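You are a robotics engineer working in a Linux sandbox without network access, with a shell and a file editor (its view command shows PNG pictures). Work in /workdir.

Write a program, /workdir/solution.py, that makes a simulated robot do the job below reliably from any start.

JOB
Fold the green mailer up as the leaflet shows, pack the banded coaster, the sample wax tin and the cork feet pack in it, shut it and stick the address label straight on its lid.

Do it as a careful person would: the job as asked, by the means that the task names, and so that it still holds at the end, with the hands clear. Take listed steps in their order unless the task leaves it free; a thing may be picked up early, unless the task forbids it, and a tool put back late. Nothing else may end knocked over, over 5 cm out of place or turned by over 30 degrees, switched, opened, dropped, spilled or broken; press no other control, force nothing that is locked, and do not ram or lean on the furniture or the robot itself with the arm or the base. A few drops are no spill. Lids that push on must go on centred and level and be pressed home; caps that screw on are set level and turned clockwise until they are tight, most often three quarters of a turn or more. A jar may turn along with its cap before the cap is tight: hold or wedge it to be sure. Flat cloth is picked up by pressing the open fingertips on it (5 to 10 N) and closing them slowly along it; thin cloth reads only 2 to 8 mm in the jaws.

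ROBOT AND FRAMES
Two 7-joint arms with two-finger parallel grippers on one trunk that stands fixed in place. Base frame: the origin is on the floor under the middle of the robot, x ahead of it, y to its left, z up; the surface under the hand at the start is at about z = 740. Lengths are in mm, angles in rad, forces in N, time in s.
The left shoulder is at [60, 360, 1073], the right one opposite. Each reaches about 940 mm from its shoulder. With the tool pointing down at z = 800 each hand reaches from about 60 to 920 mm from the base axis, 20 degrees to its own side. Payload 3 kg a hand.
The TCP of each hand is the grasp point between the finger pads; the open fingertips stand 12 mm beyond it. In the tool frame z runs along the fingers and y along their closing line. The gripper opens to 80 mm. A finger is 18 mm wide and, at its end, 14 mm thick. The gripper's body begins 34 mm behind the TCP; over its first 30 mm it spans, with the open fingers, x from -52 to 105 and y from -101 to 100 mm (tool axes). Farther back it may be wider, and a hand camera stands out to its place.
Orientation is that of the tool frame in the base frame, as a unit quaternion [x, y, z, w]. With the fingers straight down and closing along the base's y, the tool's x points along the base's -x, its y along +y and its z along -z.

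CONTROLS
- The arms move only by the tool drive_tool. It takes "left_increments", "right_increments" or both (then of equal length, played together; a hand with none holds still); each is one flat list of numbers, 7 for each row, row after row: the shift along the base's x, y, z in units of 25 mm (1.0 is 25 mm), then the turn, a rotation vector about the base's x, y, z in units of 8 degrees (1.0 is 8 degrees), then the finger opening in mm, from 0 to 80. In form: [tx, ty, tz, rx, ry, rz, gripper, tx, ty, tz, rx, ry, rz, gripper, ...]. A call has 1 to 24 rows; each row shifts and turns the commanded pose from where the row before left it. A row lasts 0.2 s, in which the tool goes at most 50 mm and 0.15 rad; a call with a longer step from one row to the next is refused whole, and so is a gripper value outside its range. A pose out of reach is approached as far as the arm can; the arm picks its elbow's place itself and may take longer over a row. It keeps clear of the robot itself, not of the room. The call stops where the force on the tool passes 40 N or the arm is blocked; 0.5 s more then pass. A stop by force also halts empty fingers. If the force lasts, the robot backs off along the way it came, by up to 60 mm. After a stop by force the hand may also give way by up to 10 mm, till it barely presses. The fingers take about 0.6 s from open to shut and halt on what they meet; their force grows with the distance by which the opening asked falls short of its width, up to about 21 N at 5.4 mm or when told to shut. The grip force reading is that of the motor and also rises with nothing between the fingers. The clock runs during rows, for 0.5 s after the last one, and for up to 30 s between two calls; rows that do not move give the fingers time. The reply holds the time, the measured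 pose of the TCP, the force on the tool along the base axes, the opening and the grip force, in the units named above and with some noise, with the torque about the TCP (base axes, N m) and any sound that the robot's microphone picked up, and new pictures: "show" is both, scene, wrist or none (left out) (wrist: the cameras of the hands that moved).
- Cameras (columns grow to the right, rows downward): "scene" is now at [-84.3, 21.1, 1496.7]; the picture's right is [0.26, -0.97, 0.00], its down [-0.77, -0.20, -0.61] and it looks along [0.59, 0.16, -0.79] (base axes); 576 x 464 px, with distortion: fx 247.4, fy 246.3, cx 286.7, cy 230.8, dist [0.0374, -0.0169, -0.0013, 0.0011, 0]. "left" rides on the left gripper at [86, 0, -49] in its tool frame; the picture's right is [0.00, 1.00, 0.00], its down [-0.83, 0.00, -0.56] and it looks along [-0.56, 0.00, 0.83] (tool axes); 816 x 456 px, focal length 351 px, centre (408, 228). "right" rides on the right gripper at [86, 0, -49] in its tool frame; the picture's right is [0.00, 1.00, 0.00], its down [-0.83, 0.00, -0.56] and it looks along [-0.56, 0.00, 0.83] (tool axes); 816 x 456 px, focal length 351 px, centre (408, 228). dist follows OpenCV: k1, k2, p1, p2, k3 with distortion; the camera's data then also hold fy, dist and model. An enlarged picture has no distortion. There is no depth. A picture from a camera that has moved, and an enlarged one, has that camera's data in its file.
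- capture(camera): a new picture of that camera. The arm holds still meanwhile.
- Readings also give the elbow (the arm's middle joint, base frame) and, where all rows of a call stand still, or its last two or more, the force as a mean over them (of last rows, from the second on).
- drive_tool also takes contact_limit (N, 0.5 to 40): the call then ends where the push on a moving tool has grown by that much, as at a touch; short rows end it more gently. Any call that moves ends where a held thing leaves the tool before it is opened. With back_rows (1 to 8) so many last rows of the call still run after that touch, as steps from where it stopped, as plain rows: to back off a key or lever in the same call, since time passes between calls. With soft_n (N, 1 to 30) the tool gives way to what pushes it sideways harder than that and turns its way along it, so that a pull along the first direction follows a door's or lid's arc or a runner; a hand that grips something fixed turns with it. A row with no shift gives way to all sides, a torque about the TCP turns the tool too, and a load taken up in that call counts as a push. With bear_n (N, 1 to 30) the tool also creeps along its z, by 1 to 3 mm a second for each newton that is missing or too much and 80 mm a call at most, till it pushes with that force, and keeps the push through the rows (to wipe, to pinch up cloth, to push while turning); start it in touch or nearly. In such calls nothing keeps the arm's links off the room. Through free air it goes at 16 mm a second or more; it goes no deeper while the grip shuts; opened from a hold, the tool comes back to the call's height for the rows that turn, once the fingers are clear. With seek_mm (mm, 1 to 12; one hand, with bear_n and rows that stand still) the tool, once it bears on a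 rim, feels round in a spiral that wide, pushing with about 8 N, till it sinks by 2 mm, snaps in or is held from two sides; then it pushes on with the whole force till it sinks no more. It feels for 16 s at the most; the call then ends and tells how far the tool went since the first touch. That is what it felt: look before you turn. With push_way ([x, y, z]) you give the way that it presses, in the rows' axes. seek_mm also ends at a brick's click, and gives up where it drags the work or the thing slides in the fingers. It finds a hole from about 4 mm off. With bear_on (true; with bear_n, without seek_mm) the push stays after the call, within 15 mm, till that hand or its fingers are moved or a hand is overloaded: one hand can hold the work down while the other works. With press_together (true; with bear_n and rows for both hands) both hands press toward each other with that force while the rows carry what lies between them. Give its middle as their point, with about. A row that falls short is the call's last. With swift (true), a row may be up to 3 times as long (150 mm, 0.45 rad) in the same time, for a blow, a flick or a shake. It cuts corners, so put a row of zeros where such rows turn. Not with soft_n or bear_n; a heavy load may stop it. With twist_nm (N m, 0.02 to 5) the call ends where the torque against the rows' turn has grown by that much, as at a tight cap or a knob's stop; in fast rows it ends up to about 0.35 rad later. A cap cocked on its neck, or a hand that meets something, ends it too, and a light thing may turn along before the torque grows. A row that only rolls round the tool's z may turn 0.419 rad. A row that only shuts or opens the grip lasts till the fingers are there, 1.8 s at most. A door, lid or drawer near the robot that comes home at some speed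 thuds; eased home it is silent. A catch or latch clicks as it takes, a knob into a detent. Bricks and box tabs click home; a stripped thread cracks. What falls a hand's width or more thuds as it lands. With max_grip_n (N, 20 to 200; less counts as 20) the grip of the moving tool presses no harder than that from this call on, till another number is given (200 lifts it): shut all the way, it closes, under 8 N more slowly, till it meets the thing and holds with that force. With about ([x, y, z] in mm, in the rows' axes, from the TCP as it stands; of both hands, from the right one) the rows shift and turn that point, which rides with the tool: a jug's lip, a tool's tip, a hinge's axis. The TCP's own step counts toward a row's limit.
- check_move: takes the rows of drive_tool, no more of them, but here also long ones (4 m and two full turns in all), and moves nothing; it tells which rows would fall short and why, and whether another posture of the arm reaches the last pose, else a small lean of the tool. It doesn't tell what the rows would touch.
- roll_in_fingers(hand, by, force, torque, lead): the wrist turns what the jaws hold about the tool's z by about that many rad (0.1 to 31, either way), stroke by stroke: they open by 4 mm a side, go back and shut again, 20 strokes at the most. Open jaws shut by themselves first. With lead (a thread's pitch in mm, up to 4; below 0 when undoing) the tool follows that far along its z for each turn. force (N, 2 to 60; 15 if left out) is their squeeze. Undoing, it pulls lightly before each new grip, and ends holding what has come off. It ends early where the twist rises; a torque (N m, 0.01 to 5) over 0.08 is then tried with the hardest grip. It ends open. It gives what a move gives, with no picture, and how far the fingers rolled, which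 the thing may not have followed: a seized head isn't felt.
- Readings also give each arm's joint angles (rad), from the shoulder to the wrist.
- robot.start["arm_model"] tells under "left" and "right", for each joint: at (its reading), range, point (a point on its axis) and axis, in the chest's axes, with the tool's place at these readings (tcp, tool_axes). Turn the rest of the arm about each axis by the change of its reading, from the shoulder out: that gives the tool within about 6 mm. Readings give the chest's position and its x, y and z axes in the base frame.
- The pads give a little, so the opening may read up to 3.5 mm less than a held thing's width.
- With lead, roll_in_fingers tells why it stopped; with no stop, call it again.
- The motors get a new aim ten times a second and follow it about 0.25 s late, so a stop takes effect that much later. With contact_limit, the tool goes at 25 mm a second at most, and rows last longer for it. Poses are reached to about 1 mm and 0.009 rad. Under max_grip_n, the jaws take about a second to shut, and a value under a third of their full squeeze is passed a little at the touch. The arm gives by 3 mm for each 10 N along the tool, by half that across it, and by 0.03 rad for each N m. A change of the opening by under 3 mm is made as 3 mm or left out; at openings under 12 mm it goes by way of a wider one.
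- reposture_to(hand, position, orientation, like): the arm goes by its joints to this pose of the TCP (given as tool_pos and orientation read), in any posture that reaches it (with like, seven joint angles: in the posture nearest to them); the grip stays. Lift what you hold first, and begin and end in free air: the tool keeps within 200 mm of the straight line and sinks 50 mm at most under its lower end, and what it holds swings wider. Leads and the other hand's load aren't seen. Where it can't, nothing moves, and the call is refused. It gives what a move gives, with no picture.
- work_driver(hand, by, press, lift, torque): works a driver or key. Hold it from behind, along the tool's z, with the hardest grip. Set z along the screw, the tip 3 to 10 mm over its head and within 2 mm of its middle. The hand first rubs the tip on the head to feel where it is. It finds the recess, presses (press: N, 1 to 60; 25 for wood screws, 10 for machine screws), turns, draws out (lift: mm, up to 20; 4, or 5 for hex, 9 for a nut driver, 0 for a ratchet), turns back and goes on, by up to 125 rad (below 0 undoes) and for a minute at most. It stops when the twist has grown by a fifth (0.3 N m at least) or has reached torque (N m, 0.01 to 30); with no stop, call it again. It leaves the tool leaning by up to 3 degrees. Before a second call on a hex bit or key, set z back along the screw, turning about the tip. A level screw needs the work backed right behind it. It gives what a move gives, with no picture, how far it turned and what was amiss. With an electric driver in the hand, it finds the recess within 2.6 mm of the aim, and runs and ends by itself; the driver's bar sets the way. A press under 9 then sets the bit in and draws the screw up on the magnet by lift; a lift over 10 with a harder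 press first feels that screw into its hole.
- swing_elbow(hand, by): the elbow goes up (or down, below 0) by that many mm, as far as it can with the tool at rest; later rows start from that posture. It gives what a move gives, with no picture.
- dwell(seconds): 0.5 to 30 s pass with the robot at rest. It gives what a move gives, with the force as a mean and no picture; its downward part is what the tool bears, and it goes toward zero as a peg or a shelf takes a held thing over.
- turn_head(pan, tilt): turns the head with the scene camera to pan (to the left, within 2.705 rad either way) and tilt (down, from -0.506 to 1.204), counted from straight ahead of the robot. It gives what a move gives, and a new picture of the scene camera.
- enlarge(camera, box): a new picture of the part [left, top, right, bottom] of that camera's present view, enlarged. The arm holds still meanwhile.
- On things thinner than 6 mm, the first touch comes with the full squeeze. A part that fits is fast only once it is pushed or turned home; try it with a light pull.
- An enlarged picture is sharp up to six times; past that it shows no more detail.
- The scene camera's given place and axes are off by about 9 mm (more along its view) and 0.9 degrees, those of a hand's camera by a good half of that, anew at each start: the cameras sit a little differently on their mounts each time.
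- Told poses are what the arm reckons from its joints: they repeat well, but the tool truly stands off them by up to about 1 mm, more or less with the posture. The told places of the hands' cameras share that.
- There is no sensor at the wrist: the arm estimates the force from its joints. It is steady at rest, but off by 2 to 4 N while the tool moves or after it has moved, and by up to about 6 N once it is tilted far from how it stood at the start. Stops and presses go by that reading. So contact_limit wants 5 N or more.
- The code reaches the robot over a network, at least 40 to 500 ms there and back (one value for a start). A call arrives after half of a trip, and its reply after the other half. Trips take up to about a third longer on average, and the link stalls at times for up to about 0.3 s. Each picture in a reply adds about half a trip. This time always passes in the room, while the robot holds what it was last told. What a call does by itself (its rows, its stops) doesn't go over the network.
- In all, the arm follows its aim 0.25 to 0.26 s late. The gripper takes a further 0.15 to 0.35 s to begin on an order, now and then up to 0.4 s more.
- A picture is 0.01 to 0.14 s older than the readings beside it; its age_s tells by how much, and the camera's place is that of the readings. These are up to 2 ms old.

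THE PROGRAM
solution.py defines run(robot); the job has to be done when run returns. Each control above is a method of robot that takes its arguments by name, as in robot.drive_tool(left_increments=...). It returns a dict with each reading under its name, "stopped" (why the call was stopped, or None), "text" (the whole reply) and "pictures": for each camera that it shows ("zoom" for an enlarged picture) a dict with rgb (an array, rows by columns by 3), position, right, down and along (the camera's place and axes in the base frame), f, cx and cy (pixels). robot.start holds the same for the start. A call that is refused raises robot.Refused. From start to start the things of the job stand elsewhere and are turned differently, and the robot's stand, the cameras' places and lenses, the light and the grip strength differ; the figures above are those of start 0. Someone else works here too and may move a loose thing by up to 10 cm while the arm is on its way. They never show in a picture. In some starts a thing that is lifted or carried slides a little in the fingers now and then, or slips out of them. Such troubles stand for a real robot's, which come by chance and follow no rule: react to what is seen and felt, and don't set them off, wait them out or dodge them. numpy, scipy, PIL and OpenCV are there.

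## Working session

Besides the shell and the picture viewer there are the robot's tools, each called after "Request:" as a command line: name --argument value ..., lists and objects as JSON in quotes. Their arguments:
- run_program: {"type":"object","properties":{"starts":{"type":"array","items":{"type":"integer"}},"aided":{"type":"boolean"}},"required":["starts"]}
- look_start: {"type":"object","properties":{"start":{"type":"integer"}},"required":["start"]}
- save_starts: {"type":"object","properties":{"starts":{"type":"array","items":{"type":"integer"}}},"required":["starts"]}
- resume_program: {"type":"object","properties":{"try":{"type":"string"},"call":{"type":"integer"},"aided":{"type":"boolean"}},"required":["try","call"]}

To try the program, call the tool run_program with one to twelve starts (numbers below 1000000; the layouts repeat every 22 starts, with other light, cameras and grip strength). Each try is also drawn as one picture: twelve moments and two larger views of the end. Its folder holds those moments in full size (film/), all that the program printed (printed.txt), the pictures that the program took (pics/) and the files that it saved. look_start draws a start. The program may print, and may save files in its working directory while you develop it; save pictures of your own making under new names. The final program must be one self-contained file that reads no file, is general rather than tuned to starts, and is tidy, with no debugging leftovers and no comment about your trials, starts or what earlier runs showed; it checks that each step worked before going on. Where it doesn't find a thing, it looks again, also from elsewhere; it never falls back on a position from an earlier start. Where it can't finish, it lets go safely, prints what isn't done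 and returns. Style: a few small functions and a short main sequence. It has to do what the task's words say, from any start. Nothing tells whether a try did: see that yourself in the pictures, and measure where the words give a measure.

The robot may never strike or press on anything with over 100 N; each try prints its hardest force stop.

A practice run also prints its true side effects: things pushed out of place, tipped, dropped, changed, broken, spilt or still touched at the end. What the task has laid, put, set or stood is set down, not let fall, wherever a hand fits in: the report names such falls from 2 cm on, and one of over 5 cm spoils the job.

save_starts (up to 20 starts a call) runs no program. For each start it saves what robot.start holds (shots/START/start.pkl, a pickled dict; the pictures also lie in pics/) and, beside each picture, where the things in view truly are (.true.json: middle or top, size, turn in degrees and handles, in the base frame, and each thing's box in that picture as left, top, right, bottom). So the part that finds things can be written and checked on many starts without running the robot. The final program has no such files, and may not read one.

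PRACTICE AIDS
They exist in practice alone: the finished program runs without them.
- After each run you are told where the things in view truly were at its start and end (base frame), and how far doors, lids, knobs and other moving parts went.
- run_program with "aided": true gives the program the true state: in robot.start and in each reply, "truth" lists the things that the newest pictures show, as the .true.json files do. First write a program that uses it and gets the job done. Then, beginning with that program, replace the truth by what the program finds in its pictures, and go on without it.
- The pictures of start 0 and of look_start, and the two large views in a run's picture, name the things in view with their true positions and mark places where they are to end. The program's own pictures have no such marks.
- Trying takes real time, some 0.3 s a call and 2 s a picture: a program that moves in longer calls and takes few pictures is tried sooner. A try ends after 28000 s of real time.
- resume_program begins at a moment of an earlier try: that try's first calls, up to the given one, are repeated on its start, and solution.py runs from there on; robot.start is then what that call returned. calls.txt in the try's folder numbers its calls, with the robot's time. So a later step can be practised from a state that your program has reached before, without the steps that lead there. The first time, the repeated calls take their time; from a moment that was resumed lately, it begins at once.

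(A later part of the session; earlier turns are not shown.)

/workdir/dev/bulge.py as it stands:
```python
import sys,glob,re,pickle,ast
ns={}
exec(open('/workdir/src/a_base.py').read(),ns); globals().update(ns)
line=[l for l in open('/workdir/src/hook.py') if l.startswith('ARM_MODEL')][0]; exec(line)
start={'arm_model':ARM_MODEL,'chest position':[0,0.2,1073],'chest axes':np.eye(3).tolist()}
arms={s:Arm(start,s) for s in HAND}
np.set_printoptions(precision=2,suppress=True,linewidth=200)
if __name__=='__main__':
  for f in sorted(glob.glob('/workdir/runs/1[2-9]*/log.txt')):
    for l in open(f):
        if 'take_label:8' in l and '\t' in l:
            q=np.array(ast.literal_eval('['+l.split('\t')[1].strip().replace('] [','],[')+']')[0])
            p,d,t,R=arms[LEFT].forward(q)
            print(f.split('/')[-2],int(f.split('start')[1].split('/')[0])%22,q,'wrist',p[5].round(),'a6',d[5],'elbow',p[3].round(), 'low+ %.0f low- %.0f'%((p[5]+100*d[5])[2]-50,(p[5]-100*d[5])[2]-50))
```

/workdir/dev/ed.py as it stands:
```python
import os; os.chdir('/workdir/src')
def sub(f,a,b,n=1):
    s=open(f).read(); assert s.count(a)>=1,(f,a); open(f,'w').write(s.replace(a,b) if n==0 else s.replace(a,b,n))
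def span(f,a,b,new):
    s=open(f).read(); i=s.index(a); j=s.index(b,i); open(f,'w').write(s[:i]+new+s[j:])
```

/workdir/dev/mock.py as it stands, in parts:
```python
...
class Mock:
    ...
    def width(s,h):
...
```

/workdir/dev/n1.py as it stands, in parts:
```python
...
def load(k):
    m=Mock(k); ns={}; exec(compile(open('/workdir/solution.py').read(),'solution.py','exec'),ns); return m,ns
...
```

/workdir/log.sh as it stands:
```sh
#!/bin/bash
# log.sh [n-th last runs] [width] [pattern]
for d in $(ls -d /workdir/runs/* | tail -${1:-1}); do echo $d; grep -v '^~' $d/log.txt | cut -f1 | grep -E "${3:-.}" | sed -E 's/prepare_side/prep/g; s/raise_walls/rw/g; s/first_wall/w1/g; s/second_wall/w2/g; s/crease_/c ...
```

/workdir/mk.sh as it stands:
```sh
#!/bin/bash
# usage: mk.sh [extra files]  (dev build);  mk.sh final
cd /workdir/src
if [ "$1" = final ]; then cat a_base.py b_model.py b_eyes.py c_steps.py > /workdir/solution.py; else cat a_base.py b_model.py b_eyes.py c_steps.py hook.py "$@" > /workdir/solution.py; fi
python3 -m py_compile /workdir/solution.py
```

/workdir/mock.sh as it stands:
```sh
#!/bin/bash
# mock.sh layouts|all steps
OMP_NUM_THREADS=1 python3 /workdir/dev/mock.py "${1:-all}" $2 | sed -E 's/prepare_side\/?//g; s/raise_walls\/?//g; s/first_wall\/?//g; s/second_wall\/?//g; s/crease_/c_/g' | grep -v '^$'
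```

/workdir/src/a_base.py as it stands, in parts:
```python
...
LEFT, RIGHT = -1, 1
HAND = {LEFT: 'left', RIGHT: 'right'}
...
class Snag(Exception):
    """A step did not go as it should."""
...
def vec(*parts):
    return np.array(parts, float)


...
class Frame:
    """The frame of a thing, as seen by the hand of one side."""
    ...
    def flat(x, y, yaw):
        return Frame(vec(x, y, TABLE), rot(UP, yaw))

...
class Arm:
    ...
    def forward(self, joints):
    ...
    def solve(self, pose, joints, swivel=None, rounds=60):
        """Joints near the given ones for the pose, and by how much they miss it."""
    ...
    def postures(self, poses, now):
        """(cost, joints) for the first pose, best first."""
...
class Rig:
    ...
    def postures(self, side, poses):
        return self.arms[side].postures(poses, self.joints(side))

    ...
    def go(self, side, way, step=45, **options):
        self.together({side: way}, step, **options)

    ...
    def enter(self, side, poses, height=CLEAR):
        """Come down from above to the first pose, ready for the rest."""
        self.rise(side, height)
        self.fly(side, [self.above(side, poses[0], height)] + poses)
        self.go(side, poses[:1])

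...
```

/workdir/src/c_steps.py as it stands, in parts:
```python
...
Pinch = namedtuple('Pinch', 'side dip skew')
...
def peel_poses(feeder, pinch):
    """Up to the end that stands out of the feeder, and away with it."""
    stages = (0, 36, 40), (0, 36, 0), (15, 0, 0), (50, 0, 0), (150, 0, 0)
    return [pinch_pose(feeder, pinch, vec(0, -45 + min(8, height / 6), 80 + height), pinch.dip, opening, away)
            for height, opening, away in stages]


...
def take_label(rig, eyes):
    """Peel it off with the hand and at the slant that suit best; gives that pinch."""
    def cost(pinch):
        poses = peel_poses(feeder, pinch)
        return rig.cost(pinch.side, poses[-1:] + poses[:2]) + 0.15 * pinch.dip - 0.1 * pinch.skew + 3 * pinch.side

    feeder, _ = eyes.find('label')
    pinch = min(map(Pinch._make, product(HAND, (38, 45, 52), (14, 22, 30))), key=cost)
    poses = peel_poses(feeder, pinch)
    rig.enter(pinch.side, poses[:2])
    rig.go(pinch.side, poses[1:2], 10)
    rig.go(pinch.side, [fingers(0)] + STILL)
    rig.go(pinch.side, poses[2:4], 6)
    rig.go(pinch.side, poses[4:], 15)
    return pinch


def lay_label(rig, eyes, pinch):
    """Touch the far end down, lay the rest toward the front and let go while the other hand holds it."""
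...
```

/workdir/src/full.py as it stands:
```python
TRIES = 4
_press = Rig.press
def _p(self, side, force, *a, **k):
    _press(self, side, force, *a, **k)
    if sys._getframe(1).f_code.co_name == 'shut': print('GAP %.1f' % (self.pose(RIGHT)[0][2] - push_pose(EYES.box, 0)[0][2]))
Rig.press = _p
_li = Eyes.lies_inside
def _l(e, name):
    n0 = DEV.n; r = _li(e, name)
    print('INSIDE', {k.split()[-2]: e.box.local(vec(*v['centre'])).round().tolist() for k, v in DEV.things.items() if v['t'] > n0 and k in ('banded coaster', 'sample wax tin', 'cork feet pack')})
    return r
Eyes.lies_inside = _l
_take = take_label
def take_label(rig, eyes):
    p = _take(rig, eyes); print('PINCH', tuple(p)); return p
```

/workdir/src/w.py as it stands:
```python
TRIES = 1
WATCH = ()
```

```bash
cd /workdir; ./log.sh 1 220 'SNAG|Trouble|Not done|END|GAP|label_on_lid|heard|leant|PINCH|NOTE|take_label|lay_label' | sed -E 's/\| BW[^|]*\|/|/'
```

```text
/workdir/runs/147_start181
@2 stick_label label_on_lid None score [0.01]
@4 stick_label/take_label find label [ 500.  -469.3] -102 err [1.  1.7] 0.0 score [0.91]
REFUSED stick_label/take_label:1 reposture_to it found no way there; nothing moved [-2.64, 1.46, 1.91, 2.93, -1.21, 0.68, 1.92]
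#6 stick_label/take_label:1 | FW=89.4 RFE=89.6 ROW=89.6 RWT=91 | [488, -48, 741] -89.0 0 L [-1 -1 -1] 35.7 R [-1 -1  1] 59.5 
REFUSED stick_label/take_label:1 reposture_to it found no way there; nothing moved [-2.64, 1.46, 1.91, 2.93, -1.21, 0.68, 1.92]
#8 NOTE stick_label/take_label:1 ["right hand out of reach, approached as far as the arm can: row 2 (row 2: the arm would meet the robot's body; short by 38.0 mm and 0.0 rad)"]
#8 stick_label/take_label:1 | FW=89.4 RFE=89.6 RIW=88.4 RLW=91.9 ROW=89.6 RWT=91 | [488, -48, 741] -89.0 0 L [ 0 -1 -2] 35.7 R [-1 -1  1] 35.5 
#10 NOTE stick_label/take_label:1 ["right hand out of reach, approached as far as the arm can: row 1 (row 1: the arm would meet the robot's body; short by 10.0 mm and 0.0 rad)"]
#10 stick_label/take_label:1 | FW=89.4 RFE=89.6 RIW=88.4 RLW=91.9 ROW=89.6 RWT=91 | [488, -48, 741] -89.0 0 L [ 0 -1 -2] 35.7 R [-1 -1  2] 35.5 
#12 stick_label/take_label:1 | FW=89.4 RFE=89.6 RIW=88.4 RLW=91.9 ROW=89.6 RWT=91 | [488, -48, 741] -89.0 0 L [ 0  0 -2] 35.7 R [-1  0  2] 0.0 
#14 NOTE stick_label/take_label:1 ["right hand out of reach, approached as far as the arm can: row 2 (row 2: the arm would meet the robot's body; short by 3.0 mm and 0.0 rad)"]
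#14 stick_label/take_label:1 | [488, -48, 741] -89.0 0 L [ 0 -1 -2] 35.7 R [-1  0  2] 0.0 
#16 NOTE stick_label/take_label:1 ["right hand out of reach, approached as far as the arm can: row 1 (row 1: the arm would meet the robot's body; short by 6.0 mm and 0.0 rad)"]
#16 stick_label/take_label:1 | [488, -48, 741] -89.0 0 L [ 0  0 -2] 35.7 R [-1  0  2] 0.0 
#18 stick_label/take_label:1 | [488, -48, 741] -89.0 0 L [ 0 -2 -2] 35.7 R [-1 -2  2] 0.0 
PINCH (1, 45, 22)
#20 stick_label/lay_label:3 | FW=89.4 RFE=89.6 RIW=88.4 RLW=91.9 ROW=89.6 RWT=91 | [488, -48, 741] -89.0 0 L [ 0 -1 -1] 35.7 R [0 0 1] 0.0 
#24 stick_label/lay_label:3 | [488, -48, 741] -89.0 0 L [ 0  0 -2] 35.7 R [1 0 2] 0.0 
@26 stick_label/lay_label locate at [486.01, -46.36, -88.88] err [-1.7 -2.   0.2] mis 1 FW89 BW91 L91 TF88 LLW89 RLW92  
#29 stick_label/lay_label:4 | [488, -48, 741] -89.0 0 L [ 0 -1 -2] 35.7 R [-1 -1  2] 0.0 
#32 stick_label/lay_label:5 | FW=89.3 LFE=89.6 LIW=89.9 LLW=89.1 LWT=89.5 L=91.2 RIW=88.4 RLW=91.9 RWT=91 TF=88.4 | [488, -48, 741] -89.0 0 L [ 1 -1 -2] 35.7 R [ 0 -1  3] 0.0 
#36 stick_label/lay_label:6 | [488, -48, 741] -89.0 0 L [ 1  1 -1] 0.0 R [-1 -2  2] 0.0 
#39 stick_label/lay_label:7 | [488, -48, 741] -89.0 0 L [ 0 -1  6] 0.0 R [-1 -2  2] 0.0 
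#42 stick_label/lay_label:8 | [488, -48, 741] -89.0 0 L [0 0 6] 0.0 R [-1  0  2] 16.0 
#45 stick_label/lay_label:10 | [488, -48, 741] -89.0 0 L [-1  0  6] 0.0 R [0 0 1] 16.0 
#49 stick_label/lay_label:11 | [488, -48, 741] -89.0 0 L [ 0  0 -3] 0.0 R [0 1 0] 16.0 
@52 stick_label label_on_lid None score [0.01]
SNAG 55 the label is not on the lid |  | [488, -48, 741] -89.0 0 L [ 0  1 -1] 0.0 R [0 0 0] 16.0
Trouble: the label is not on the lid
@59 stick_label label_on_lid None score [0.01]
@61 stick_label/take_label find label [ 500.  -469.3] -102 err [1.  1.7] 0.0 score [0.91]
REFUSED stick_label/take_label:1 reposture_to it found no way there; nothing moved [-2.64, 1.46, 1.91, 2.93, -1.21, 0.68, 1.92]
#63 stick_label/take_label:1 | ROW=89.6 RWT=91 | [488, -48, 741] -89.0 0 L [-1  0 -1] 0.0 R [ 0 -1  1] 16.0 
REFUSED stick_label/take_label:1 reposture_to it found no way there; nothing moved [-2.64, 1.46, 1.91, 2.93, -1.21, 0.68, 1.92]
#65 NOTE stick_label/take_label:1 ["right hand out of reach, approached as far as the arm can: row 2 (row 2: the arm would meet the robot's body; short by 33.0 mm and 0.0 rad)"]
#65 stick_label/take_label:1 | [488, -48, 741] -89.0 0 L [-1 -1 -1] 0.0 R [-1 -1  2] 35.9 
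#67 NOTE stick_label/take_label:1 ["right hand out of reach, approached as far as the arm can: row 1 (row 1: the arm would meet the robot's body; short by 10.0 mm and 0.0 rad)"]
#67 stick_label/take_label:1 | [488, -48, 741] -89.0 0 L [-1 -1 -1] 0.0 R [-1 -1  2] 35.9 
#69 stick_label/take_label:1 | [488, -48, 741] -89.0 0 L [-1 -1 -1] 0.0 R [-1 -1  2] 0.0 
#71 NOTE stick_label/take_label:1 ["right hand out of reach, approached as far as the arm can: row 1 (row 1: the arm would meet the robot's body; short by 6.0 mm and 0.0 rad)"]
#71 stick_label/take_label:1 | [488, -48, 741] -89.0 0 L [-1 -1 -1] 0.0 R [-1 -1  2] 0.0 
#73 NOTE stick_label/take_label:1 ["right hand out of reach, approached as far as the arm can: row 1 (row 1: the arm would meet the robot's body; short by 6.0 mm and 0.0 rad)"]
#73 stick_label/take_label:1 | [488, -48, 741] -89.0 0 L [-1 -1 -1] 0.0 R [-1 -1  2] 0.0 
#75 stick_label/take_label:1 | [488, -48, 741] -89.0 0 L [ 0 -1 -1] 0.0 R [-1 -1  1] 0.0 
PINCH (1, 45, 22)
#77 stick_label/lay_label:3 | [488, -48, 741] -89.0 0 L [ 0 -1 -1] 0.0 R [ 0 -2  1] 0.0 
#81 stick_label/lay_label:3 | [488, -48, 741] -89.0 0 L [-1 -1  0] 0.0 R [-2  0  2] 0.0 
@83 stick_label/lay_label locate at [486.13, -46.87, -88.9] err [-1.2 -1.8  0.2] mis 0 FW89 BW91 L91 TF88 LLW89 RLW92  
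#86 stick_label/lay_label:4 | [488, -48, 741] -89.0 0 L [-1 -1  0] 0.0 R [-1 -1  1] 0.0 
#89 stick_label/lay_label:5 | FW=89.4 LFE=89.6 LIW=89.9 LLW=89.1 LWT=89.5 L=91.4 RIW=88.4 RLW=91.9 RWT=91 TF=88.2 | [488, -48, 741] -89.0 0 L [-1 -1  0] 0.0 R [-2  0  1] 0.0 
#93 stick_label/lay_label:6 | [488, -48, 741] -89.0 0 L [-1  0 -2] 0.0 R [-2 -1  0] 0.0 
#96 stick_label/lay_label:7 | [488, -48, 741] -89.0 0 L [-2 -2  6] 0.0 R [-2 -1  0] 0.0 
#99 stick_label/lay_label:8 | [488, -48, 741] -89.0 0 L [-2 -2  6] 0.0 R [-1  1  2] 16.0 
#102 stick_label/lay_label:10 | [488, -48, 741] -89.0 0 L [-2 -1  6] 0.0 R [0 0 2] 16.0 
#106 stick_label/lay_label:11 | [488, -49, 741] -89.0 0 L [ 1  0 -2] 0.0 R [0 1 1] 16.0 
@109 stick_label label_on_lid None score [0.01]
SNAG 112 the label is not on the lid |  | [488, -49, 741] -89.0 0 L [ 1  0 -1] 0.0 R [0 0 2] 16.0
Trouble: the label is not on the lid
@116 stick_label label_on_lid None score [0.01]
@118 stick_label/take_label find label [ 500.  -469.3] -102 err [1.  1.7] 0.0 score [0.91]
REFUSED stick_label/take_label:1 reposture_to it found no way there; nothing moved [-2.64, 1.46, 1.91, 2.93, -1.21, 0.68, 1.92]
#120 stick_label/take_label:1 | ROW=89.6 RWT=90.9 | [488, -49, 741] -89.0 0 L [-1  0 -1] 0.0 R [-1 -1  1] 16.0 
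REFUSED stick_label/take_label:1 reposture_to it found no way there; nothing moved [-2.64, 1.46, 1.91, 2.93, -1.21, 0.68, 1.92]
#122 NOTE stick_label/take_label:1 ["right hand out of reach, approached as far as the arm can: row 2 (row 2: the arm would meet the robot's body; short by 34.0 mm and 0.0 rad)"]
#122 stick_label/take_label:1 | [488, -49, 741] -89.0 0 L [-1  0 -1] 0.0 R [ 0 -1  2] 35.9 
#124 NOTE stick_label/take_label:1 ["right hand out of reach, approached as far as the arm can: row 1 (row 1: the arm would meet the robot's body; short by 10.0 mm and 0.0 rad)"]
#124 stick_label/take_label:1 | [488, -49, 741] -89.0 0 L [-1  0 -1] 0.0 R [0 0 2] 35.9 
#126 stick_label/take_label:1 | [488, -49, 741] -89.0 0 L [-1  0 -1] 0.0 R [0 0 1] 0.0 
#128 NOTE stick_label/take_label:1 ["right hand out of reach, approached as far as the arm can: row 1 (row 1: the arm would meet the robot's body; short by 6.0 mm and 0.0 rad)"]
#128 stick_label/take_label:1 | [488, -49, 741] -89.0 0 L [-1  0 -1] 0.0 R [0 0 2] 0.0 
#130 NOTE stick_label/take_label:1 ["right hand out of reach, approached as far as the arm can: row 1 (row 1: the arm would meet the robot's body; short by 6.0 mm and 0.0 rad)"]
#130 stick_label/take_label:1 | [488, -49, 741] -89.0 0 L [-1  0 -1] 0.0 R [0 0 1] 0.0 
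#132 stick_label/take_label:1 | [488, -49, 741] -89.0 0 L [-1  0  0] 0.0 R [-1 -1  2] 0.0 
PINCH (1, 45, 22)
#134 stick_label/lay_label:3 | [488, -49, 741] -89.0 0 L [-1  0  0] 0.0 R [-2 -1  2] 0.0 
#138 stick_label/lay_label:3 | [488, -49, 741] -89.0 0 L [-1  0 -2] 0.0 R [-1 -2  2] 0.0 
@140 stick_label/lay_label locate at [486.35, -46.69, -88.92] err [-2.  -1.6  0.6] mis 0 FW89 BW91 L92 TF88 LLW89 RLW92  
#143 stick_label/lay_label:4 | [488, -49, 741] -89.0 0 L [ 0  0 -1] 0.0 R [-1  0  1] 0.0 
#146 stick_label/lay_label:5 | FW=89.4 LFE=89.6 LIW=89.9 LLW=89.1 LWT=89.5 L=91.5 RIW=88.4 RLW=91.9 RWT=90.9 TF=88.1 | [488, -49, 741] -89.0 0 L [ 0  1 -2] 0.0 R [-1  0  2] 0.0 
#150 stick_label/lay_label:6 | [488, -49, 741] -89.0 0 L [ 2  0 -2] 0.0 R [-1 -1  1] 0.0 
#153 stick_label/lay_label:7 | [488, -49, 742] -89.0 0 L [ 0 -3  6] 0.0 R [-1 -1  1] 0.0 
#156 stick_label/lay_label:8 | [488, -49, 741] -89.0 0 L [ 0 -2  6] 0.0 R [ 0 -1  1] 16.0 
#159 stick_label/lay_label:10 | [488, -49, 741] -89.0 0 L [-1 -2  6] 0.0 R [-1 -1  1] 16.0 
#163 stick_label/lay_label:11 | [488, -49, 741] -89.0 0 L [ 1  0 -3] 0.0 R [1 0 1] 16.0 
@166 stick_label label_on_lid None score [0.01]
SNAG 169 the label is not on the lid |  | [488, -49, 741] -89.0 0 L [ 1  0 -1] 0.0 R [-1  2  1] 16.0
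Trouble: the label is not on the lid
@173 stick_label label_on_lid None score [0.01]
@175 stick_label/take_label find label [ 500.5 -469.7] -102 err [1.5 1.3] -0.5 score [0.91]
#178 stick_label/take_label:1 | [488, -49, 741] -89.0 0 L [ 1  0 -4] 35.9 R [0 1 1] 16.0 
#180 stick_label/take_label:1 | [488, -49, 741] -89.0 0 L [ 3  1 -2] 35.9 R [0 1 1] 16.0 
#182 stick_label/take_label:1 | [488, -49, 741] -89.0 0 L [ 1  2 15] 1.3 R [1 1 1] 16.0 
#184 stick_label/take_label:1 | [488, -49, 741] -89.0 0 L [ 1  0 -4] 0.4 R [1 1 1] 16.0 
#186 stick_label/take_label:1 | [488, -49, 741] -89.0 0 L [ 1  0 -4] 0.4 R [0 1 1] 16.0 
PINCH (-1, 52, 30)
#188 stick_label/lay_label:3 | [488, -49, 741] -89.0 0 L [ 2  0 -2] 0.4 R [1 0 2] 16.0 
#192 stick_label/lay_label:3 | [488, -49, 741] -89.0 0 L [ 2  0 -2] 0.4 R [1 1 2] 16.0 
@194 stick_label/lay_label locate at [488.5, -47.34, -89.11] err [-1.3  0.3  0.2] mis 0 FW89 BW91 L92 TF88 LLW89 RLW92  
#197 stick_label/lay_label:4 | [488, -49, 741] -89.0 0 L [ 2  1 -1] 0.4 R [1 1 2] 16.0 
#200 stick_label/lay_label:5 | [488, -49, 741] -89.0 0 L [ 1 -3 -1] 0.4 R [1 1 2] 16.0 
#204 stick_label/lay_label:6 | [488, -49, 741] -89.0 0? L [ 2 -3 -1] 0.4 R [2 1 2] 0.0 
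#207 stick_label/lay_label:7 | [488, -49, 741] -89.0 0? L [ 2 -2 -1] 0.4 R [2 1 6] 0.0 
#210 stick_label/lay_label:8 | [488, -49, 741] -89.0 0? L [ 1  0 -1] 15.8 R [2 2 6] 0.0 
#213 stick_label/lay_label:10 | [488, -49, 741] -89.0 0? L [ 2  0 -3] 15.8 R [2 1 6] 0.0 
#217 stick_label/lay_label:11 | [489, -49, 741] -89.0 0 L [ 0  0 -1] 15.8 R [0 2 1] 0.0 
@220 stick_label label_on_lid [ 0.5 -1.5  0.5] score [0.87]
@244 smooth_label label_on_lid [ 1.  -3.7  0.5] score [0.83]
END t=1078 calls=246
```

```bash
cd /workdir; ls shots | head -30; ls dev; cat dev/bulge2.py | head -60; python3 - <<'E'
import json,glob
for s in range(12):
    fs=glob.glob(f'/workdir/shots/{s}/pics/*.true.json')
    T={}
    for f in fs:
        d=json.load(open(f))
        d=d if isinstance(d,list) else d.get('things',d)
        for x in d: T[x['name']]=x
    print(s,[(k[:8],T[k]['centre'][:2],T[k].get('yaw')) for k in ('green mailer','address label','banded coaster','sample wax tin','cork feet pack') if k in T])
E
```

```text
0
1
10
11
2
3
4
5
6
7
8
9
arm.py
bulge.py
bulge2.py
cal.py
data.py
e1.py
e2.py
e3.py
e4.py
e5.py
e6.py
ed.py
env.py
env2.py
f1.py
f2.py
f3.py
f4.py
f5.py
g1.py
g2.py
g3.py
geo.py
h1.py
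h2.py
i1.py
i2.py
i3.py
i4.py
i5.py
i6.py
i7.py
i8.py
j1.py
j2.py
j3.py
k0.py
k1.py
k2.py
k3.py
k4.py
k5.py
k6.py
k7.py
k8.py
k9.py
kin.py
l2.sh
last.sh
lay.py
lb.py
ld.py
lib0.py
lib1.py
loc.py
look.py
m1.py
m2.py
m3.py
m4.py
m5.py
m6.py
m7.py
mk.sh
mock.py
n1.py
n2.py
n3.py
n4.py
pin.py
pk.py
pl.py
plan.py
pp.py
q1.py
q2.py
rect.py
reg.py
rp.py
sheet.py
st.py
survey.py
sw.py
t1.py
t2.py
things.py
v1.py
v2.py
v3.py
v4.py
v5.py
v6.py
v7.py
v8.py
v9.py
vdata.py
vs.py
import sys,time; sys.path.insert(0,'/workdir/dev')
from bulge import *
for f in 'b_model.py b_eyes.py c_steps.py'.split(): exec(open('/workdir/src/'+f).read(),ns)
globals().update(ns)
L=[(408,-210,-100),(426,-325,-77),(445,-299,-97),(555,-417,-112),(443,-344,-120),(499,-471,-102),(444,-345,-95),(499,-301,-59),(443,-393,-124),(516,-326,-77),(526,-386,-77),(530,-404,-113),(570,-490,-120),(570,-490,-65),(430,-490,-120),(430,-490,-65),(430,-420,-65)]
now={LEFT:vec(-2.447, 1.335, 2.285, 2.501, -0.848, 1.768, -0.073),RIGHT:vec(0.466, -1.115, -0.794, 2.532, -0.696, 1.567, -0.243)}
def c(side,poses):
    f=arms[side].postures(poses,now[side]); return f[0][0] if f else np.inf
for b in ((500,0,-90),(488,-80,-86),(490,95,-94)):
    print(b,{(s,k):round(float(c(s,lay_poses(Frame.flat(*b),Pinch(s,0,k)))),1) for s in HAND for k in (6,14,22,30,38)})
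for k,p in enumerate(L):
    t=time.time(); r=[]
    for pinch in map(Pinch._make, product(HAND, (38, 45, 52), (6, 14, 22, 30, 38))):
        poses=peel_poses(Frame.flat(*p),pinch); x=c(pinch.side,poses[-1:]+poses[:2])
        r.append((round(float(x+0.15*(pinch.dip-38)+0.1*abs(pinch.skew-30)+3*pinch.side+3),1),tuple(pinch)))
    print(k,p,sorted(r)[:4],'%.1fs'%(time.time()-t))
0 [('green ma', [469.0, 180.0], -64.0), ('address ', [408.0, -210.0], -100.0), ('banded c', [320.0, 432.0], -90.0), ('sample w', [639.0, 539.0], -21.0), ('cork fee', [426.0, 489.0], -139.0)]
1 [('green ma', [410.0, 85.0], -99.0), ('address ', [426.0, -325.0], -77.0), ('banded c', [322.0, 318.0], -90.0), ('sample w', [341.0, 425.0], -175.0), ('cork fee', [503.0, 432.0], 126.0)]
2 [('green ma', [491.0, 54.0], -98.0), ('address ', [445.0, -299.0], -97.0), ('banded c', [525.0, 348.0], -90.0), ('sample w', [662.0, 256.0], -100.0), ('cork fee', [572.0, 501.0], 42.0)]
3 [('green ma', [497.0, -46.0], -65.0), ('address ', [555.0, -417.0], -112.0), ('banded c', [434.0, 243.0], -90.0), ('sample w', [462.0, 342.0], -66.0), ('cork fee', [631.0, 312.0], -113.0)]
4 [('green ma', [387.0, 52.0], -81.0), ('address ', [443.0, -343.0], -120.0), ('banded c', [392.0, 388.0], -90.0), ('sample w', [553.0, 413.0], 11.0), ('cork fee', [515.0, 297.0], 0.0)]
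5 [('green ma', [527.0, -107.0], -69.0), ('address ', [499.0, -471.0], -102.0), ('banded c', [553.0, 321.0], -90.0), ('sample w', [553.0, 146.0], 117.0), ('cork fee', [635.0, 195.0], -90.0)]
6 [('green ma', [411.0, 77.0], -110.0), ('address ', [445.0, -346.0], -95.0), ('banded c', [441.0, 392.0], 0.0), ('sample w', [311.0, 281.0], 62.0), ('cork fee', [730.0, 258.0], -16.0)]
7 [('green ma', [489.0, 59.0], -64.0), ('address ', [499.0, -302.0], -59.0), ('banded c', [512.0, 380.0], -90.0), ('sample w', [748.0, 360.0], -171.0), ('cork fee', [472.0, 540.0], 27.0)]
8 [('green ma', [521.0, -11.0], -75.0), ('address ', [443.0, -394.0], -124.0), ('banded c', [477.0, 285.0], 0.0), ('sample w', [613.0, 237.0], -112.0), ('cork fee', [812.0, 240.0], 109.0)]
9 [('green ma', [404.0, 36.0], -80.0), ('address ', [516.0, -325.0], -77.0), ('banded c', [400.0, 398.0], -90.0), ('sample w', [706.0, 224.0], 0.0), ('cork fee', [719.0, 389.0], 110.0)]
10 [('green ma', [556.0, -48.0], -72.0), ('address ', [527.0, -386.0], -78.0), ('banded c', [490.0, 275.0], -90.0), ('sample w', [720.0, 340.0], 175.0), ('cork fee', [725.0, 265.0], -153.0)]
11 [('green ma', [512.0, -67.0], -75.0), ('address ', [531.0, -405.0], -114.0), ('banded c', [560.0, 291.0], -90.0), ('sample w', [700.0, 229.0], 117.0), ('cork fee', [837.0, 168.0], -4.0)]
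```

```bash
cd /workdir; cat > dev/b3.py <<'E'
import sys,time; sys.path.insert(0,'/workdir/dev')
from bulge import *
for f in 'b_model.py b_eyes.py c_steps.py'.split(): exec(open('/workdir/src/'+f).read(),ns)
globals().update(ns)
L=[(555,-417,-112),(499,-471,-102),(443,-393,-124),(570,-490,-120),(570,-490,-65),(570,-490,-90),(430,-490,-120),(430,-490,-65),(600,-430,-65),(600,-430,-125)]
now={LEFT:vec(-2.447, 1.335, 2.285, 2.501, -0.848, 1.768, -0.073),RIGHT:vec(0.466, -1.115, -0.794, 2.532, -0.696, 1.567, -0.243)}
def c(side,poses):
    f=arms[side].postures(poses,now[side]); return f[0] if f else (np.inf,now[side])
for k,p in enumerate(L):
    r={LEFT:[],RIGHT:[]}
    for pinch in map(Pinch._make, product(HAND, (38, 45, 52), (-14, 14, 22, 30))):
        poses=peel_poses(Frame.flat(*p),pinch); x,j=c(pinch.side,poses[-1:]+poses[:2])
        a=arms[pinch.side]; j,_=a.solve(poses[1],j); el=a.forward(j)[0][3]
        r[pinch.side].append((round(float(x+0.15*pinch.dip-0.1*pinch.skew),1),tuple(pinch)[1:],el.round().astype(int).tolist()))
    print(k,p); print('   L',sorted(r[LEFT])[:3]); print('   R',sorted(r[RIGHT])[:3])
E
OMP_NUM_THREADS=1 python3 dev/b3.py; grep -h 'take_label:' runs/14[3-5]*/log.txt | cut -f1 | awk '{print $2, $7}' | sed -E 's/\s+/ /g' | head -0; for d in runs/145*; do grep -h 'take_label' $d/log.txt | cut -f1 | tail -3; done
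```

```text
0 (555, -417, -112)
   L [(10.4, (45, 14), [285, 124, 1071]), (15.6, (38, 14), [272, 112, 1086]), (16.3, (45, 22), [294, 133, 1064])]
   R [(7.5, (52, 14), [94, -653, 1213]), (8.9, (52, 22), [70, -671, 1172]), (9.0, (45, 30), [20, -684, 1081])]
1 (499, -471, -102)
   L [(19.3, (52, 30), [224, 82, 1027]), (25.0, (45, 22), [204, 71, 1025]), (26.0, (52, 22), [195, 70, 1007])]
   R [(8.3, (45, 22), [-24, -665, 1153]), (13.4, (38, 30), [-33, -671, 1110]), (15.5, (45, 30), [-88, -651, 1061])]
2 (443, -393, -124)
   L [(7.4, (38, 14), [321, 171, 1127]), (8.5, (45, 14), [318, 168, 1131]), (9.6, (38, 22), [308, 159, 1141])]
   R [(31.9, (52, -14), [165, -553, 1315]), (39.0, (45, -14), [134, -243, 1369]), (75.1, (52, 30), [-75, -655, 1105])]
3 (570, -490, -120)
   L [(inf, (38, -14), [221, 86, 998]), (inf, (38, 14), [200, 71, 1016]), (inf, (38, 22), [219, 95, 967])]
   R [(6.7, (45, 30), [3, -681, 1080]), (7.5, (52, 14), [76, -657, 1208]), (8.4, (38, -14), [171, -603, 1261])]
4 (570, -490, -65)
   L [(inf, (38, -14), [118, 39, 1055]), (inf, (38, 14), [196, 74, 993]), (inf, (38, 22), [205, 72, 1023])]
   R [(4.0, (38, 30), [68, -659, 1203]), (4.8, (38, 22), [57, -659, 1204]), (5.1, (45, 30), [74, -656, 1210])]
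5 (570, -490, -90)
   L [(inf, (38, -14), [170, 59, 1010]), (inf, (38, 14), [184, 62, 1026]), (inf, (38, 22), [221, 82, 1016])]
   R [(3.9, (38, 30), [43, -670, 1172]), (5.0, (45, 30), [56, -661, 1198]), (6.0, (52, 30), [68, -652, 1218])]
6 (430, -490, -120)
   L [(11.5, (45, 14), [237, 86, 1063]), (17.2, (45, 22), [248, 94, 1057]), (17.6, (38, 14), [225, 78, 1076])]
   R [(25.5, (45, 30), [-138, -617, 1110]), (53.4, (38, 30), [-170, -591, 1058]), (84.8, (38, 22), [-189, -569, 1039])]
7 (430, -490, -65)
   L [(inf, (38, -14), [79, 34, 1060]), (inf, (38, 14), [224, 80, 1112]), (inf, (38, 22), [208, 71, 1106])]
   R [(3.8, (38, 30), [-39, -619, 1246]), (4.8, (45, 30), [-32, -615, 1255]), (5.9, (52, 30), [-23, -612, 1264])]
8 (600, -430, -65)
   L [(inf, (38, -14), [194, 72, 998]), (inf, (38, 14), [147, 48, 1031]), (inf, (38, 22), [226, 88, 1003])]
   R [(4.0, (38, 30), [107, -658, 1198]), (4.8, (38, 22), [101, -660, 1195]), (5.1, (45, 30), [113, -653, 1206])]
9 (600, -430, -125)
   L [(14.4, (38, 30), [251, 99, 1027]), (15.1, (45, 30), [255, 102, 1031]), (17.5, (45, 22), [257, 104, 1029])]
   R [(6.5, (52, 30), [84, -683, 1115]), (6.6, (45, 14), [153, -632, 1228]), (6.9, (52, 22), [130, -653, 1199])]
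~505 stick_label/take_label:9  L [-4 -5 11] 4.6 R [ 1  1 -2] 59.7 
~506 stick_label/take_label:10  L [-1  1  0] 0.3 R [ 0  0 -1] 59.7 
~507 stick_label/take_label:11  L [0 0 0] 0.3 R [ 1  1 -2] 59.7 
~417 stick_label/take_label:9  L [-3 -5 15] 2.8 R [ 2  1 -2] 60.5 
~418 stick_label/take_label:10  L [0 1 1] 0.3 R [ 2  1 -1] 60.5 
~419 stick_label/take_label:11  L [0 0 1] 0.3 R [ 3  1 -1] 60.5 
~422 stick_label/take_label:9  L [-6 -4 19] 1.4 R [1 0 0] 59.9 
~423 stick_label/take_label:10  L [-1  1 -2] 0.4 R [1 0 0] 59.9 
~424 stick_label/take_label:11  L [-1  1  0] 0.4 R [2 0 1] 59.9 
~465 stick_label/take_label:10  L [-5 -2 -2] 0.2 R [-2  1  0] 60.2 
#466 NOTE stick_label/take_label:11 ['hardest press of base, trunk or arm so far: 44 N']
~466 stick_label/take_label:11  L [-5 -1 -1] 0.2 R [-3  3 -1] 60.2 
~452 stick_label/take_label:9  L [-4 -5 16] 2.0 R [ 0  0 -2] 59.8 
~453 stick_label/take_label:10  L [-1  0  1] 0.3 R [ 0  0 -1] 59.8 
~454 stick_label/take_label:11  L [-1  0  2] 0.3 R [ 0  0 -1] 59.8 
~421 stick_label/take_label:9  L [-2 -6 13] 0.8 R [1 1 2] 59.5 
~422 stick_label/take_label:10  L [ 2  0 -4] 0.4 R [1 1 2] 59.5 
~423 stick_label/take_label:11  L [ 4  0 -3] 0.4 R [1 1 1] 59.5 
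```

```bash
cd /workdir; for d in $(ls -d runs/14[3-7]*); do echo $d $(stat -c '%w|%y' $d/log.txt | sed -E 's/\.[0-9]+ \+0000//g') $(grep -c . $d/calls.txt) $(ls $d/pics | wc -l); done; uptime
```

```text
runs/143_start159 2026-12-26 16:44:55|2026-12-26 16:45:58 289 42
runs/144_start159 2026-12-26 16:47:17|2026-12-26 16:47:57 273 26
runs/145_start176 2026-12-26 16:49:40|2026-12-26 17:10:20 548 276
runs/145_start177 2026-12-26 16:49:21|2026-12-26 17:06:07 460 212
runs/145_start178 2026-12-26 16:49:41|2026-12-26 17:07:47 465 216
runs/145_start179 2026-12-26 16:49:22|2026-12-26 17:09:48 507 256
runs/145_start180 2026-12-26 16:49:21|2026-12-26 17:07:30 495 228
runs/145_start181 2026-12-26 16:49:22|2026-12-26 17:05:45 464 216
runs/146_start179 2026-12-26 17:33:31|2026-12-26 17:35:46 487 70
runs/147_start181 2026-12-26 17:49:44|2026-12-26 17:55:37 660 280
 17:57:28 up 15:49,  0 users,  load average: 0.51, 0.21, 0.12
```

```bash
cd /workdir; echo empty; grep -hE 'crease_ears|fold_ears:3' runs/14[0-5]*/log.txt | cut -f1 | grep -oE '\] 0\.[0-9]' | sort | uniq -c; grep -hE 'raise_back:' runs/14[0-5]*/log.txt | cut -f1 | grep -oE 'L \[[^]]*\] 0\.[0-9]' | awk '{print $NF}' | sort | uniq -c; echo label;  grep -hE 'lay_label:[123] |take_label:11' runs/1[0-4]*/log.txt | cut -f1 | grep -oE 'L \[[^]]*\] [0-9]\.[0-9]' | awk '{print $NF}' | sort | uniq -c
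```

```text
empty
     78 ] 0.0
    314 0.0
      5 0.2
label
      6 0.0
      6 0.2
     27 0.3
      9 0.4
```

```bash
cd /workdir; cp -r src src_bak7; python3 - <<'E'
import sys; sys.path.insert(0,'/workdir/dev')
from ed import *
import inspect; print(inspect.getsource(sub))
E
```

```text
def sub(f,a,b,n=1):
    s=open(f).read(); assert s.count(a)>=1,(f,a); open(f,'w').write(s.replace(a,b) if n==0 else s.replace(a,b,n))
```

```bash
cd /workdir; python3 - <<'E'
import sys; sys.path.insert(0,'/workdir/dev')
from ed import *
f='src/c_steps.py'
sub(f,"""        return rig.cost(pinch.side, poses[-1:] + poses[:2]) + 0.15 * pinch.dip - 0.1 * pinch.skew + 3 * pinch.side
""","""        habit = 0.15 * pinch.dip - 0.1 * pinch.skew + 10 * pinch.side + 15 * (pinch in rig.begun)
        return habit + rig.cost(pinch.side, poses[-1:] + poses[:2])
""")
sub(f,"""    poses = peel_poses(feeder, pinch)
    rig.enter(pinch.side, poses[:2])
""","""    poses = peel_poses(feeder, pinch)
    rig.begun.add(pinch)
    rig.enter(pinch.side, poses[:2])
""")
sub(f,"""    rig.go(pinch.side, poses[4:], 15)
    return pinch
""","""    rig.go(pinch.side, poses[4:], 15)
    if rig.width(pinch.side) < 0.1:
        raise Snag('the label is not in the fingers')
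    return pinch
""")
E
./mk.sh w.py full.py; timeout 500 ./mock.sh "3,5" 2>&1 | tail -20; cat dev/mock.py | head -80
```

```text
L3 (456,-66,-102) (506,-76,-90) (491,-66,-90) (496,-56,-90) 7.pack/put_coaster:20> l:card/body 4; 9.pack/put_flat:13> l:card/f+ 4; 13.stick_label/lay_label:3> l:j7 0.02
L5 (414,-27,-102) (464,-57,-87) tin t90 p12 r0 (479,-47,-90) (484,-37,-90) 1.raise_back:8> r:j2 0.00; 1.overbend_front:2> r:j2 0.00; 1.overbend_front:5> r:r 297; 7.pack/put_coaster:20> l:card/body 4; 9.pack/put_flat:13> l:card/f+ 4; 13.stick_label/take_label:9> r:MISS -3, r:j4 0.01, r:r 242, r:j7 0.01; 13.stick_label/take_label:10> r:j2 0.00, r:r 293, r:MISS -12; 13.stick_label/take_label:11> r:MISS -12; 13.stick_label/take_label:12> r:MISS -24, r:j2 0.00, r:r 296; 13.stick_label/take_label:13> r:MISS -40, r:j2 0.00, r:r 260; 13.stick_label/lay_label:3> r:MISS -41, r:j7 0.02, r:r 256
"""dry run: python3 dev/mock.py layouts [file]; reports reach, arm gaps and clutter"""
import sys,io,os,numpy as np,contextlib,traceback
sys.path.insert(0,'/workdir/dev')
from arm import *
from data import SURVEY
def rz(d): return Rot.from_euler('z',d,degrees=True).as_matrix()
def solid(t,tent=False):
    a,b,c=t['size']; z0,z1=t['foot_top_z']
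    g=np.array([(x,y,z) for x in np.linspace(-a/2,a/2,int(a/12)+2) for y in np.linspace(-b/2,b/2,int(b/12)+2) for z in np.linspace(0,z1-z0,int((z1-z0)/12)+2)])
    if tent: g=g[abs(abs(g[:,1])-(b/2)*(1-g[:,2]/c))<7]
    else: g=g[(abs(g[:,0])>a/2-1)|(abs(g[:,1])>b/2-1)|(g[:,2]>z1-z0-1)]
    return g@rz(t['yaw']).T+np.array([*t['centre'][:2],z0])
def parts(w):
    return {'f+':(-9,9,w/2,w/2+14,-10,12),'f-':(-9,9,-w/2-14,-w/2,-10,12),'F+':(-10,10,w/2,w/2+24,-36,-10),'F-':(-10,10,-w/2-24,-w/2,-36,-10),
       'body':(-23,23,-101,101,-60,-35),'Body':(-31,31,-101,101,-103,-60),'block':(-53,-30,-17,17,-86,-47),'cam':(30,110,-15,15,-88,-49)}
for _m in MOD.values(): _m['rng']=_m['rng']+[0.08,-0.08]
def mn(h,p,R,q,n=12):
    q=np.array(q,float); m=MOD[h]
    for it in range(n):
        P,A,t,T=fk(h,q); e=np.r_[(p-t)/300,Rot.from_matrix(R@T.T).as_rotvec()]
        if np.linalg.norm(e)<1e-4: break
        J=np.vstack([np.cross(A,t-P).T/300,A.T]); d=J.T@np.linalg.solve(J@J.T+1e-4*np.eye(6),e)
        out=(q+d<m['rng'][:,0])|(q+d>m['rng'][:,1])
        if out.any(): J[:,out]=0; d=J.T@np.linalg.solve(J@J.T+1e-3*np.eye(6),e)
        q=np.clip(q+d*min(1,0.3/max(1e-9,abs(d).max())),*m['rng'].T)
    return q,np.linalg.norm(e)*300
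class Refused(Exception): pass
class Mock:
    Refused=Refused; mock=True
    def __init__(s,k):
        S=SURVEY[k]; s.k=k; s.T={n:dict(t,name=n) for n,t in S['things'].items()}; s.st=S['start']; s.tag='start'; s.bad={}; s.t=0; s.n=0
        s.q={h:np.array(s.st[h+'_joint angles']) for h in MOD}; s.cmd={h:fk(h,s.q[h])[2:] for h in MOD}; s.w={h:80. for h in MOD}
        T=s.T; s.C={'leaf':solid(T['mailer leaflet'],True),'feed':solid(T['label feeder']),'stand':solid(T['coaster stand']),'coas':solid(dict(T['coaster stand'],size=[14,96,99],foot_top_z=[740,839])),
          'tin':solid(T['sample wax tin']),'cork':solid(T['cork feet pack']),'label':solid(T['address label'])}
        s.back=[792,792,892,892,792,890,792,892,892,840,940,940][k]; s.card=None
        s.start=dict(s.reply(),arm_model=AM)
    def reply(s,**kw):
        r={'stopped':None,'text':'','time':s.t,'chest position':[0,0,1073],'chest axes':np.eye(3).tolist(),'truth':list(s.T.values()),'head pan, tilt':[0,0.9],'pictures':{},**kw}; s.n+=1
        for h,q in s.q.items():
            P,A,t,T=fk(h,q); r.update({h+'_tool_pos':t.tolist(),h+'_orientation':Rot.from_matrix(T).as_quat().tolist(),h+'_contact_force':[0,0,0],h+'_moment':[0,0,0],h+'_grip_width':s.width(h),h+'_grasp_force':0,h+'_joint angles':q.round(3).tolist()})
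        return r
    def width(s,h):
        f=sys._getframe()
        while f:
            L=f.f_locals
            if h=='left' and s.w[h]==0 and f.f_code.co_name=='pick' and 'grip' in L:
                s.C.pop(L['name'][:4],None); return L['grip'].width-1
            if h=='left' and s.w[h]==0 and f.f_code.co_name in ('over_mailer','put_coaster','put_flat'): return 11
            f=f.f_back
        return 71.6 if s.w[h]==70 else max(s.w[h],2.5)
    def flag(s,kind,v):
        k=(s.tag,kind); s.bad[k]=min(s.bad.get(k,1e9),v)
    def check(s,hands):
        g=gap(s.q['left'],s.q['right'])[0]
        if g[0]<5: s.flag('gap:'+g[1]+'/'+g[2],g[0])
        for h in hands:
            q=s.q[h]; P,A,t,T=fk(h,q); K=caps(h,q); m=np.minimum(q-MOD[h]['rng'][:,0],MOD[h]['rng'][:,1]-q)
            if m.min()<0.03 and s.driving: s.flag(h[0]+':j%d'%(m.argmin()+1),m.min())
            sv=np.linalg.svd(np.vstack([np.cross(A,t-P).T/300,A.T]))[1][-1]
            if sv<0.13 and s.driving: s.flag(h[0]+':sing',sv)
            r=np.linalg.norm(P[5]-P[1])
            if r<300 and s.driving: s.flag(h[0]+':r',r)
            B=np.array(list(parts(s.w[h]).values()),float); names=list(parts(0))
            low=min(min(a[2],b[2])-r for n,(a,b,r) in K.items() if n not in('body','cam','fing','base'))
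            low=min(low,min((t+T@[x,y,z])[2] for b in B[4:] for x in b[:2] for y in b[2:4] for z in b[4:]))
            own=min((segd(*K[a][:2],*K[b][:2])-K[a][2]-K[b][2],a+'/'+b) for a in ('base','sh','upper') for b in ('wrist','l6','l7','body','cam'))
            if own[0]<5: s.flag(h[0]+':own '+own[1],own[0])
            if low<745: s.flag(h[0]+':table',low-740)
            far=max(max(max(a[0],b[0])+r for n,(a,b,r) in K.items() if n not in('body','cam','fing','base')),max((t+T@[x,y,z])[0] for b in B for x in b[:2] for y in b[2:4] for z in b[4:]))
            if far>s.back+4: s.flag(h[0]+':WALL',s.back+14-far)
            for n,X in {**s.C,**({'card':s.card} if s.card is not None and s.tag[:2] in ('7.','8.','9.') else {})}.items():
                if np.linalg.norm(X.mean(0)-t)>650: continue
                L=(X-t)@T; d=np.maximum(B[:,None,::2]-L,L-B[:,None,1::2]); d=(np.linalg.norm(np.maximum(d,0),axis=2)+np.minimum(d.max(2),0)).min(1); best=(d.min(),names[d.argmin()])
                for c in ('elbow','fore','bulge','wrist','l6','l7'):
                    a,b,r=K[c]; u=np.clip((X-a)@(b-a)/((b-a)@(b-a)),0,1)[:,None]; best=min(best,(np.linalg.norm(X-a-u*(b-a),axis=1).min()-r,c))
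                if best[0]<(10 if n!='card' else 4) and not (best[1][0] in 'fF' and best[1]!='fore' and ('pick' in s.tag or 'take_label' in s.tag)): s.flag(h[0]+':'+n+'/'+best[1],best[0])
    def drive_tool(s,left_increments=None,right_increments=None,**kw):
        s.driving=True; R={h:np.reshape(x,(-1,7)) for h,x in (('left',left_increments),('right',right_increments)) if x}; n=max(map(len,R.values())); assert n<=24
        for i in range(n):
            for h,rows in R.items():Traceback (most recent call last):
  File "<stdin>", line 4, in <module>
  File "/workdir/dev/ed.py", line 3, in sub
    s=open(f).read(); assert s.count(a)>=1,(f,a); open(f,'w').write(s.replace(a,b) if n==0 else s.replace(a,b,n))
      ~~~~^^^
FileNotFoundError: [Errno 2] No such file or directory: 'src/c_steps.py'
```

```bash
cd /workdir; python3 - <<'E'
import sys; sys.path.insert(0,'/workdir/dev')
from ed import *
f='/workdir/src/c_steps.py'
sub(f,"""        return rig.cost(pinch.side, poses[-1:] + poses[:2]) + 0.15 * pinch.dip - 0.1 * pinch.skew + 3 * pinch.side
""","""        habit = 0.15 * pinch.dip - 0.1 * pinch.skew + 10 * pinch.side + 15 * (pinch in rig.begun)
        return habit + rig.cost(pinch.side, poses[-1:] + poses[:2])
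""")
sub(f,"""    poses = peel_poses(feeder, pinch)
    rig.enter(pinch.side, poses[:2])
""","""    poses = peel_poses(feeder, pinch)
    rig.begun.add(pinch)
    rig.enter(pinch.side, poses[:2])
""")
sub(f,"""    rig.go(pinch.side, poses[4:], 15)
    return pinch
""","""    rig.go(pinch.side, poses[4:], 15)
    if rig.width(pinch.side) < 0.1:
        raise Snag('the label is not in the fingers')
    return pinch
""")
E
./mk.sh w.py full.py; timeout 500 ./mock.sh "3,5" 2>&1 | tail -20; ./mk.sh w.py full.py
```

```text
L3 (456,-66,-102) (506,-76,-90) (491,-66,-90) (496,-56,-90) 7.pack/put_coaster:20> l:card/body 4; 9.pack/put_flat:13> l:card/f+ 4; 13.stick_label/lay_label:3> l:j7 0.02
L5 (414,-27,-102) (464,-57,-87) tin t90 p12 r0 (479,-47,-90) (484,-37,-90) 1.raise_back:8> r:j2 0.00; 1.overbend_front:2> r:j2 0.00; 1.overbend_front:5> r:r 297; 7.pack/put_coaster:20> l:card/body 4; 9.pack/put_flat:13> l:card/f+ 4; 13.stick_label/take_label:11> l:swing -322; 13.stick_label/take_label:12> l:sing 0.10; 13.stick_label/take_label:14> l:sing 0.11
```

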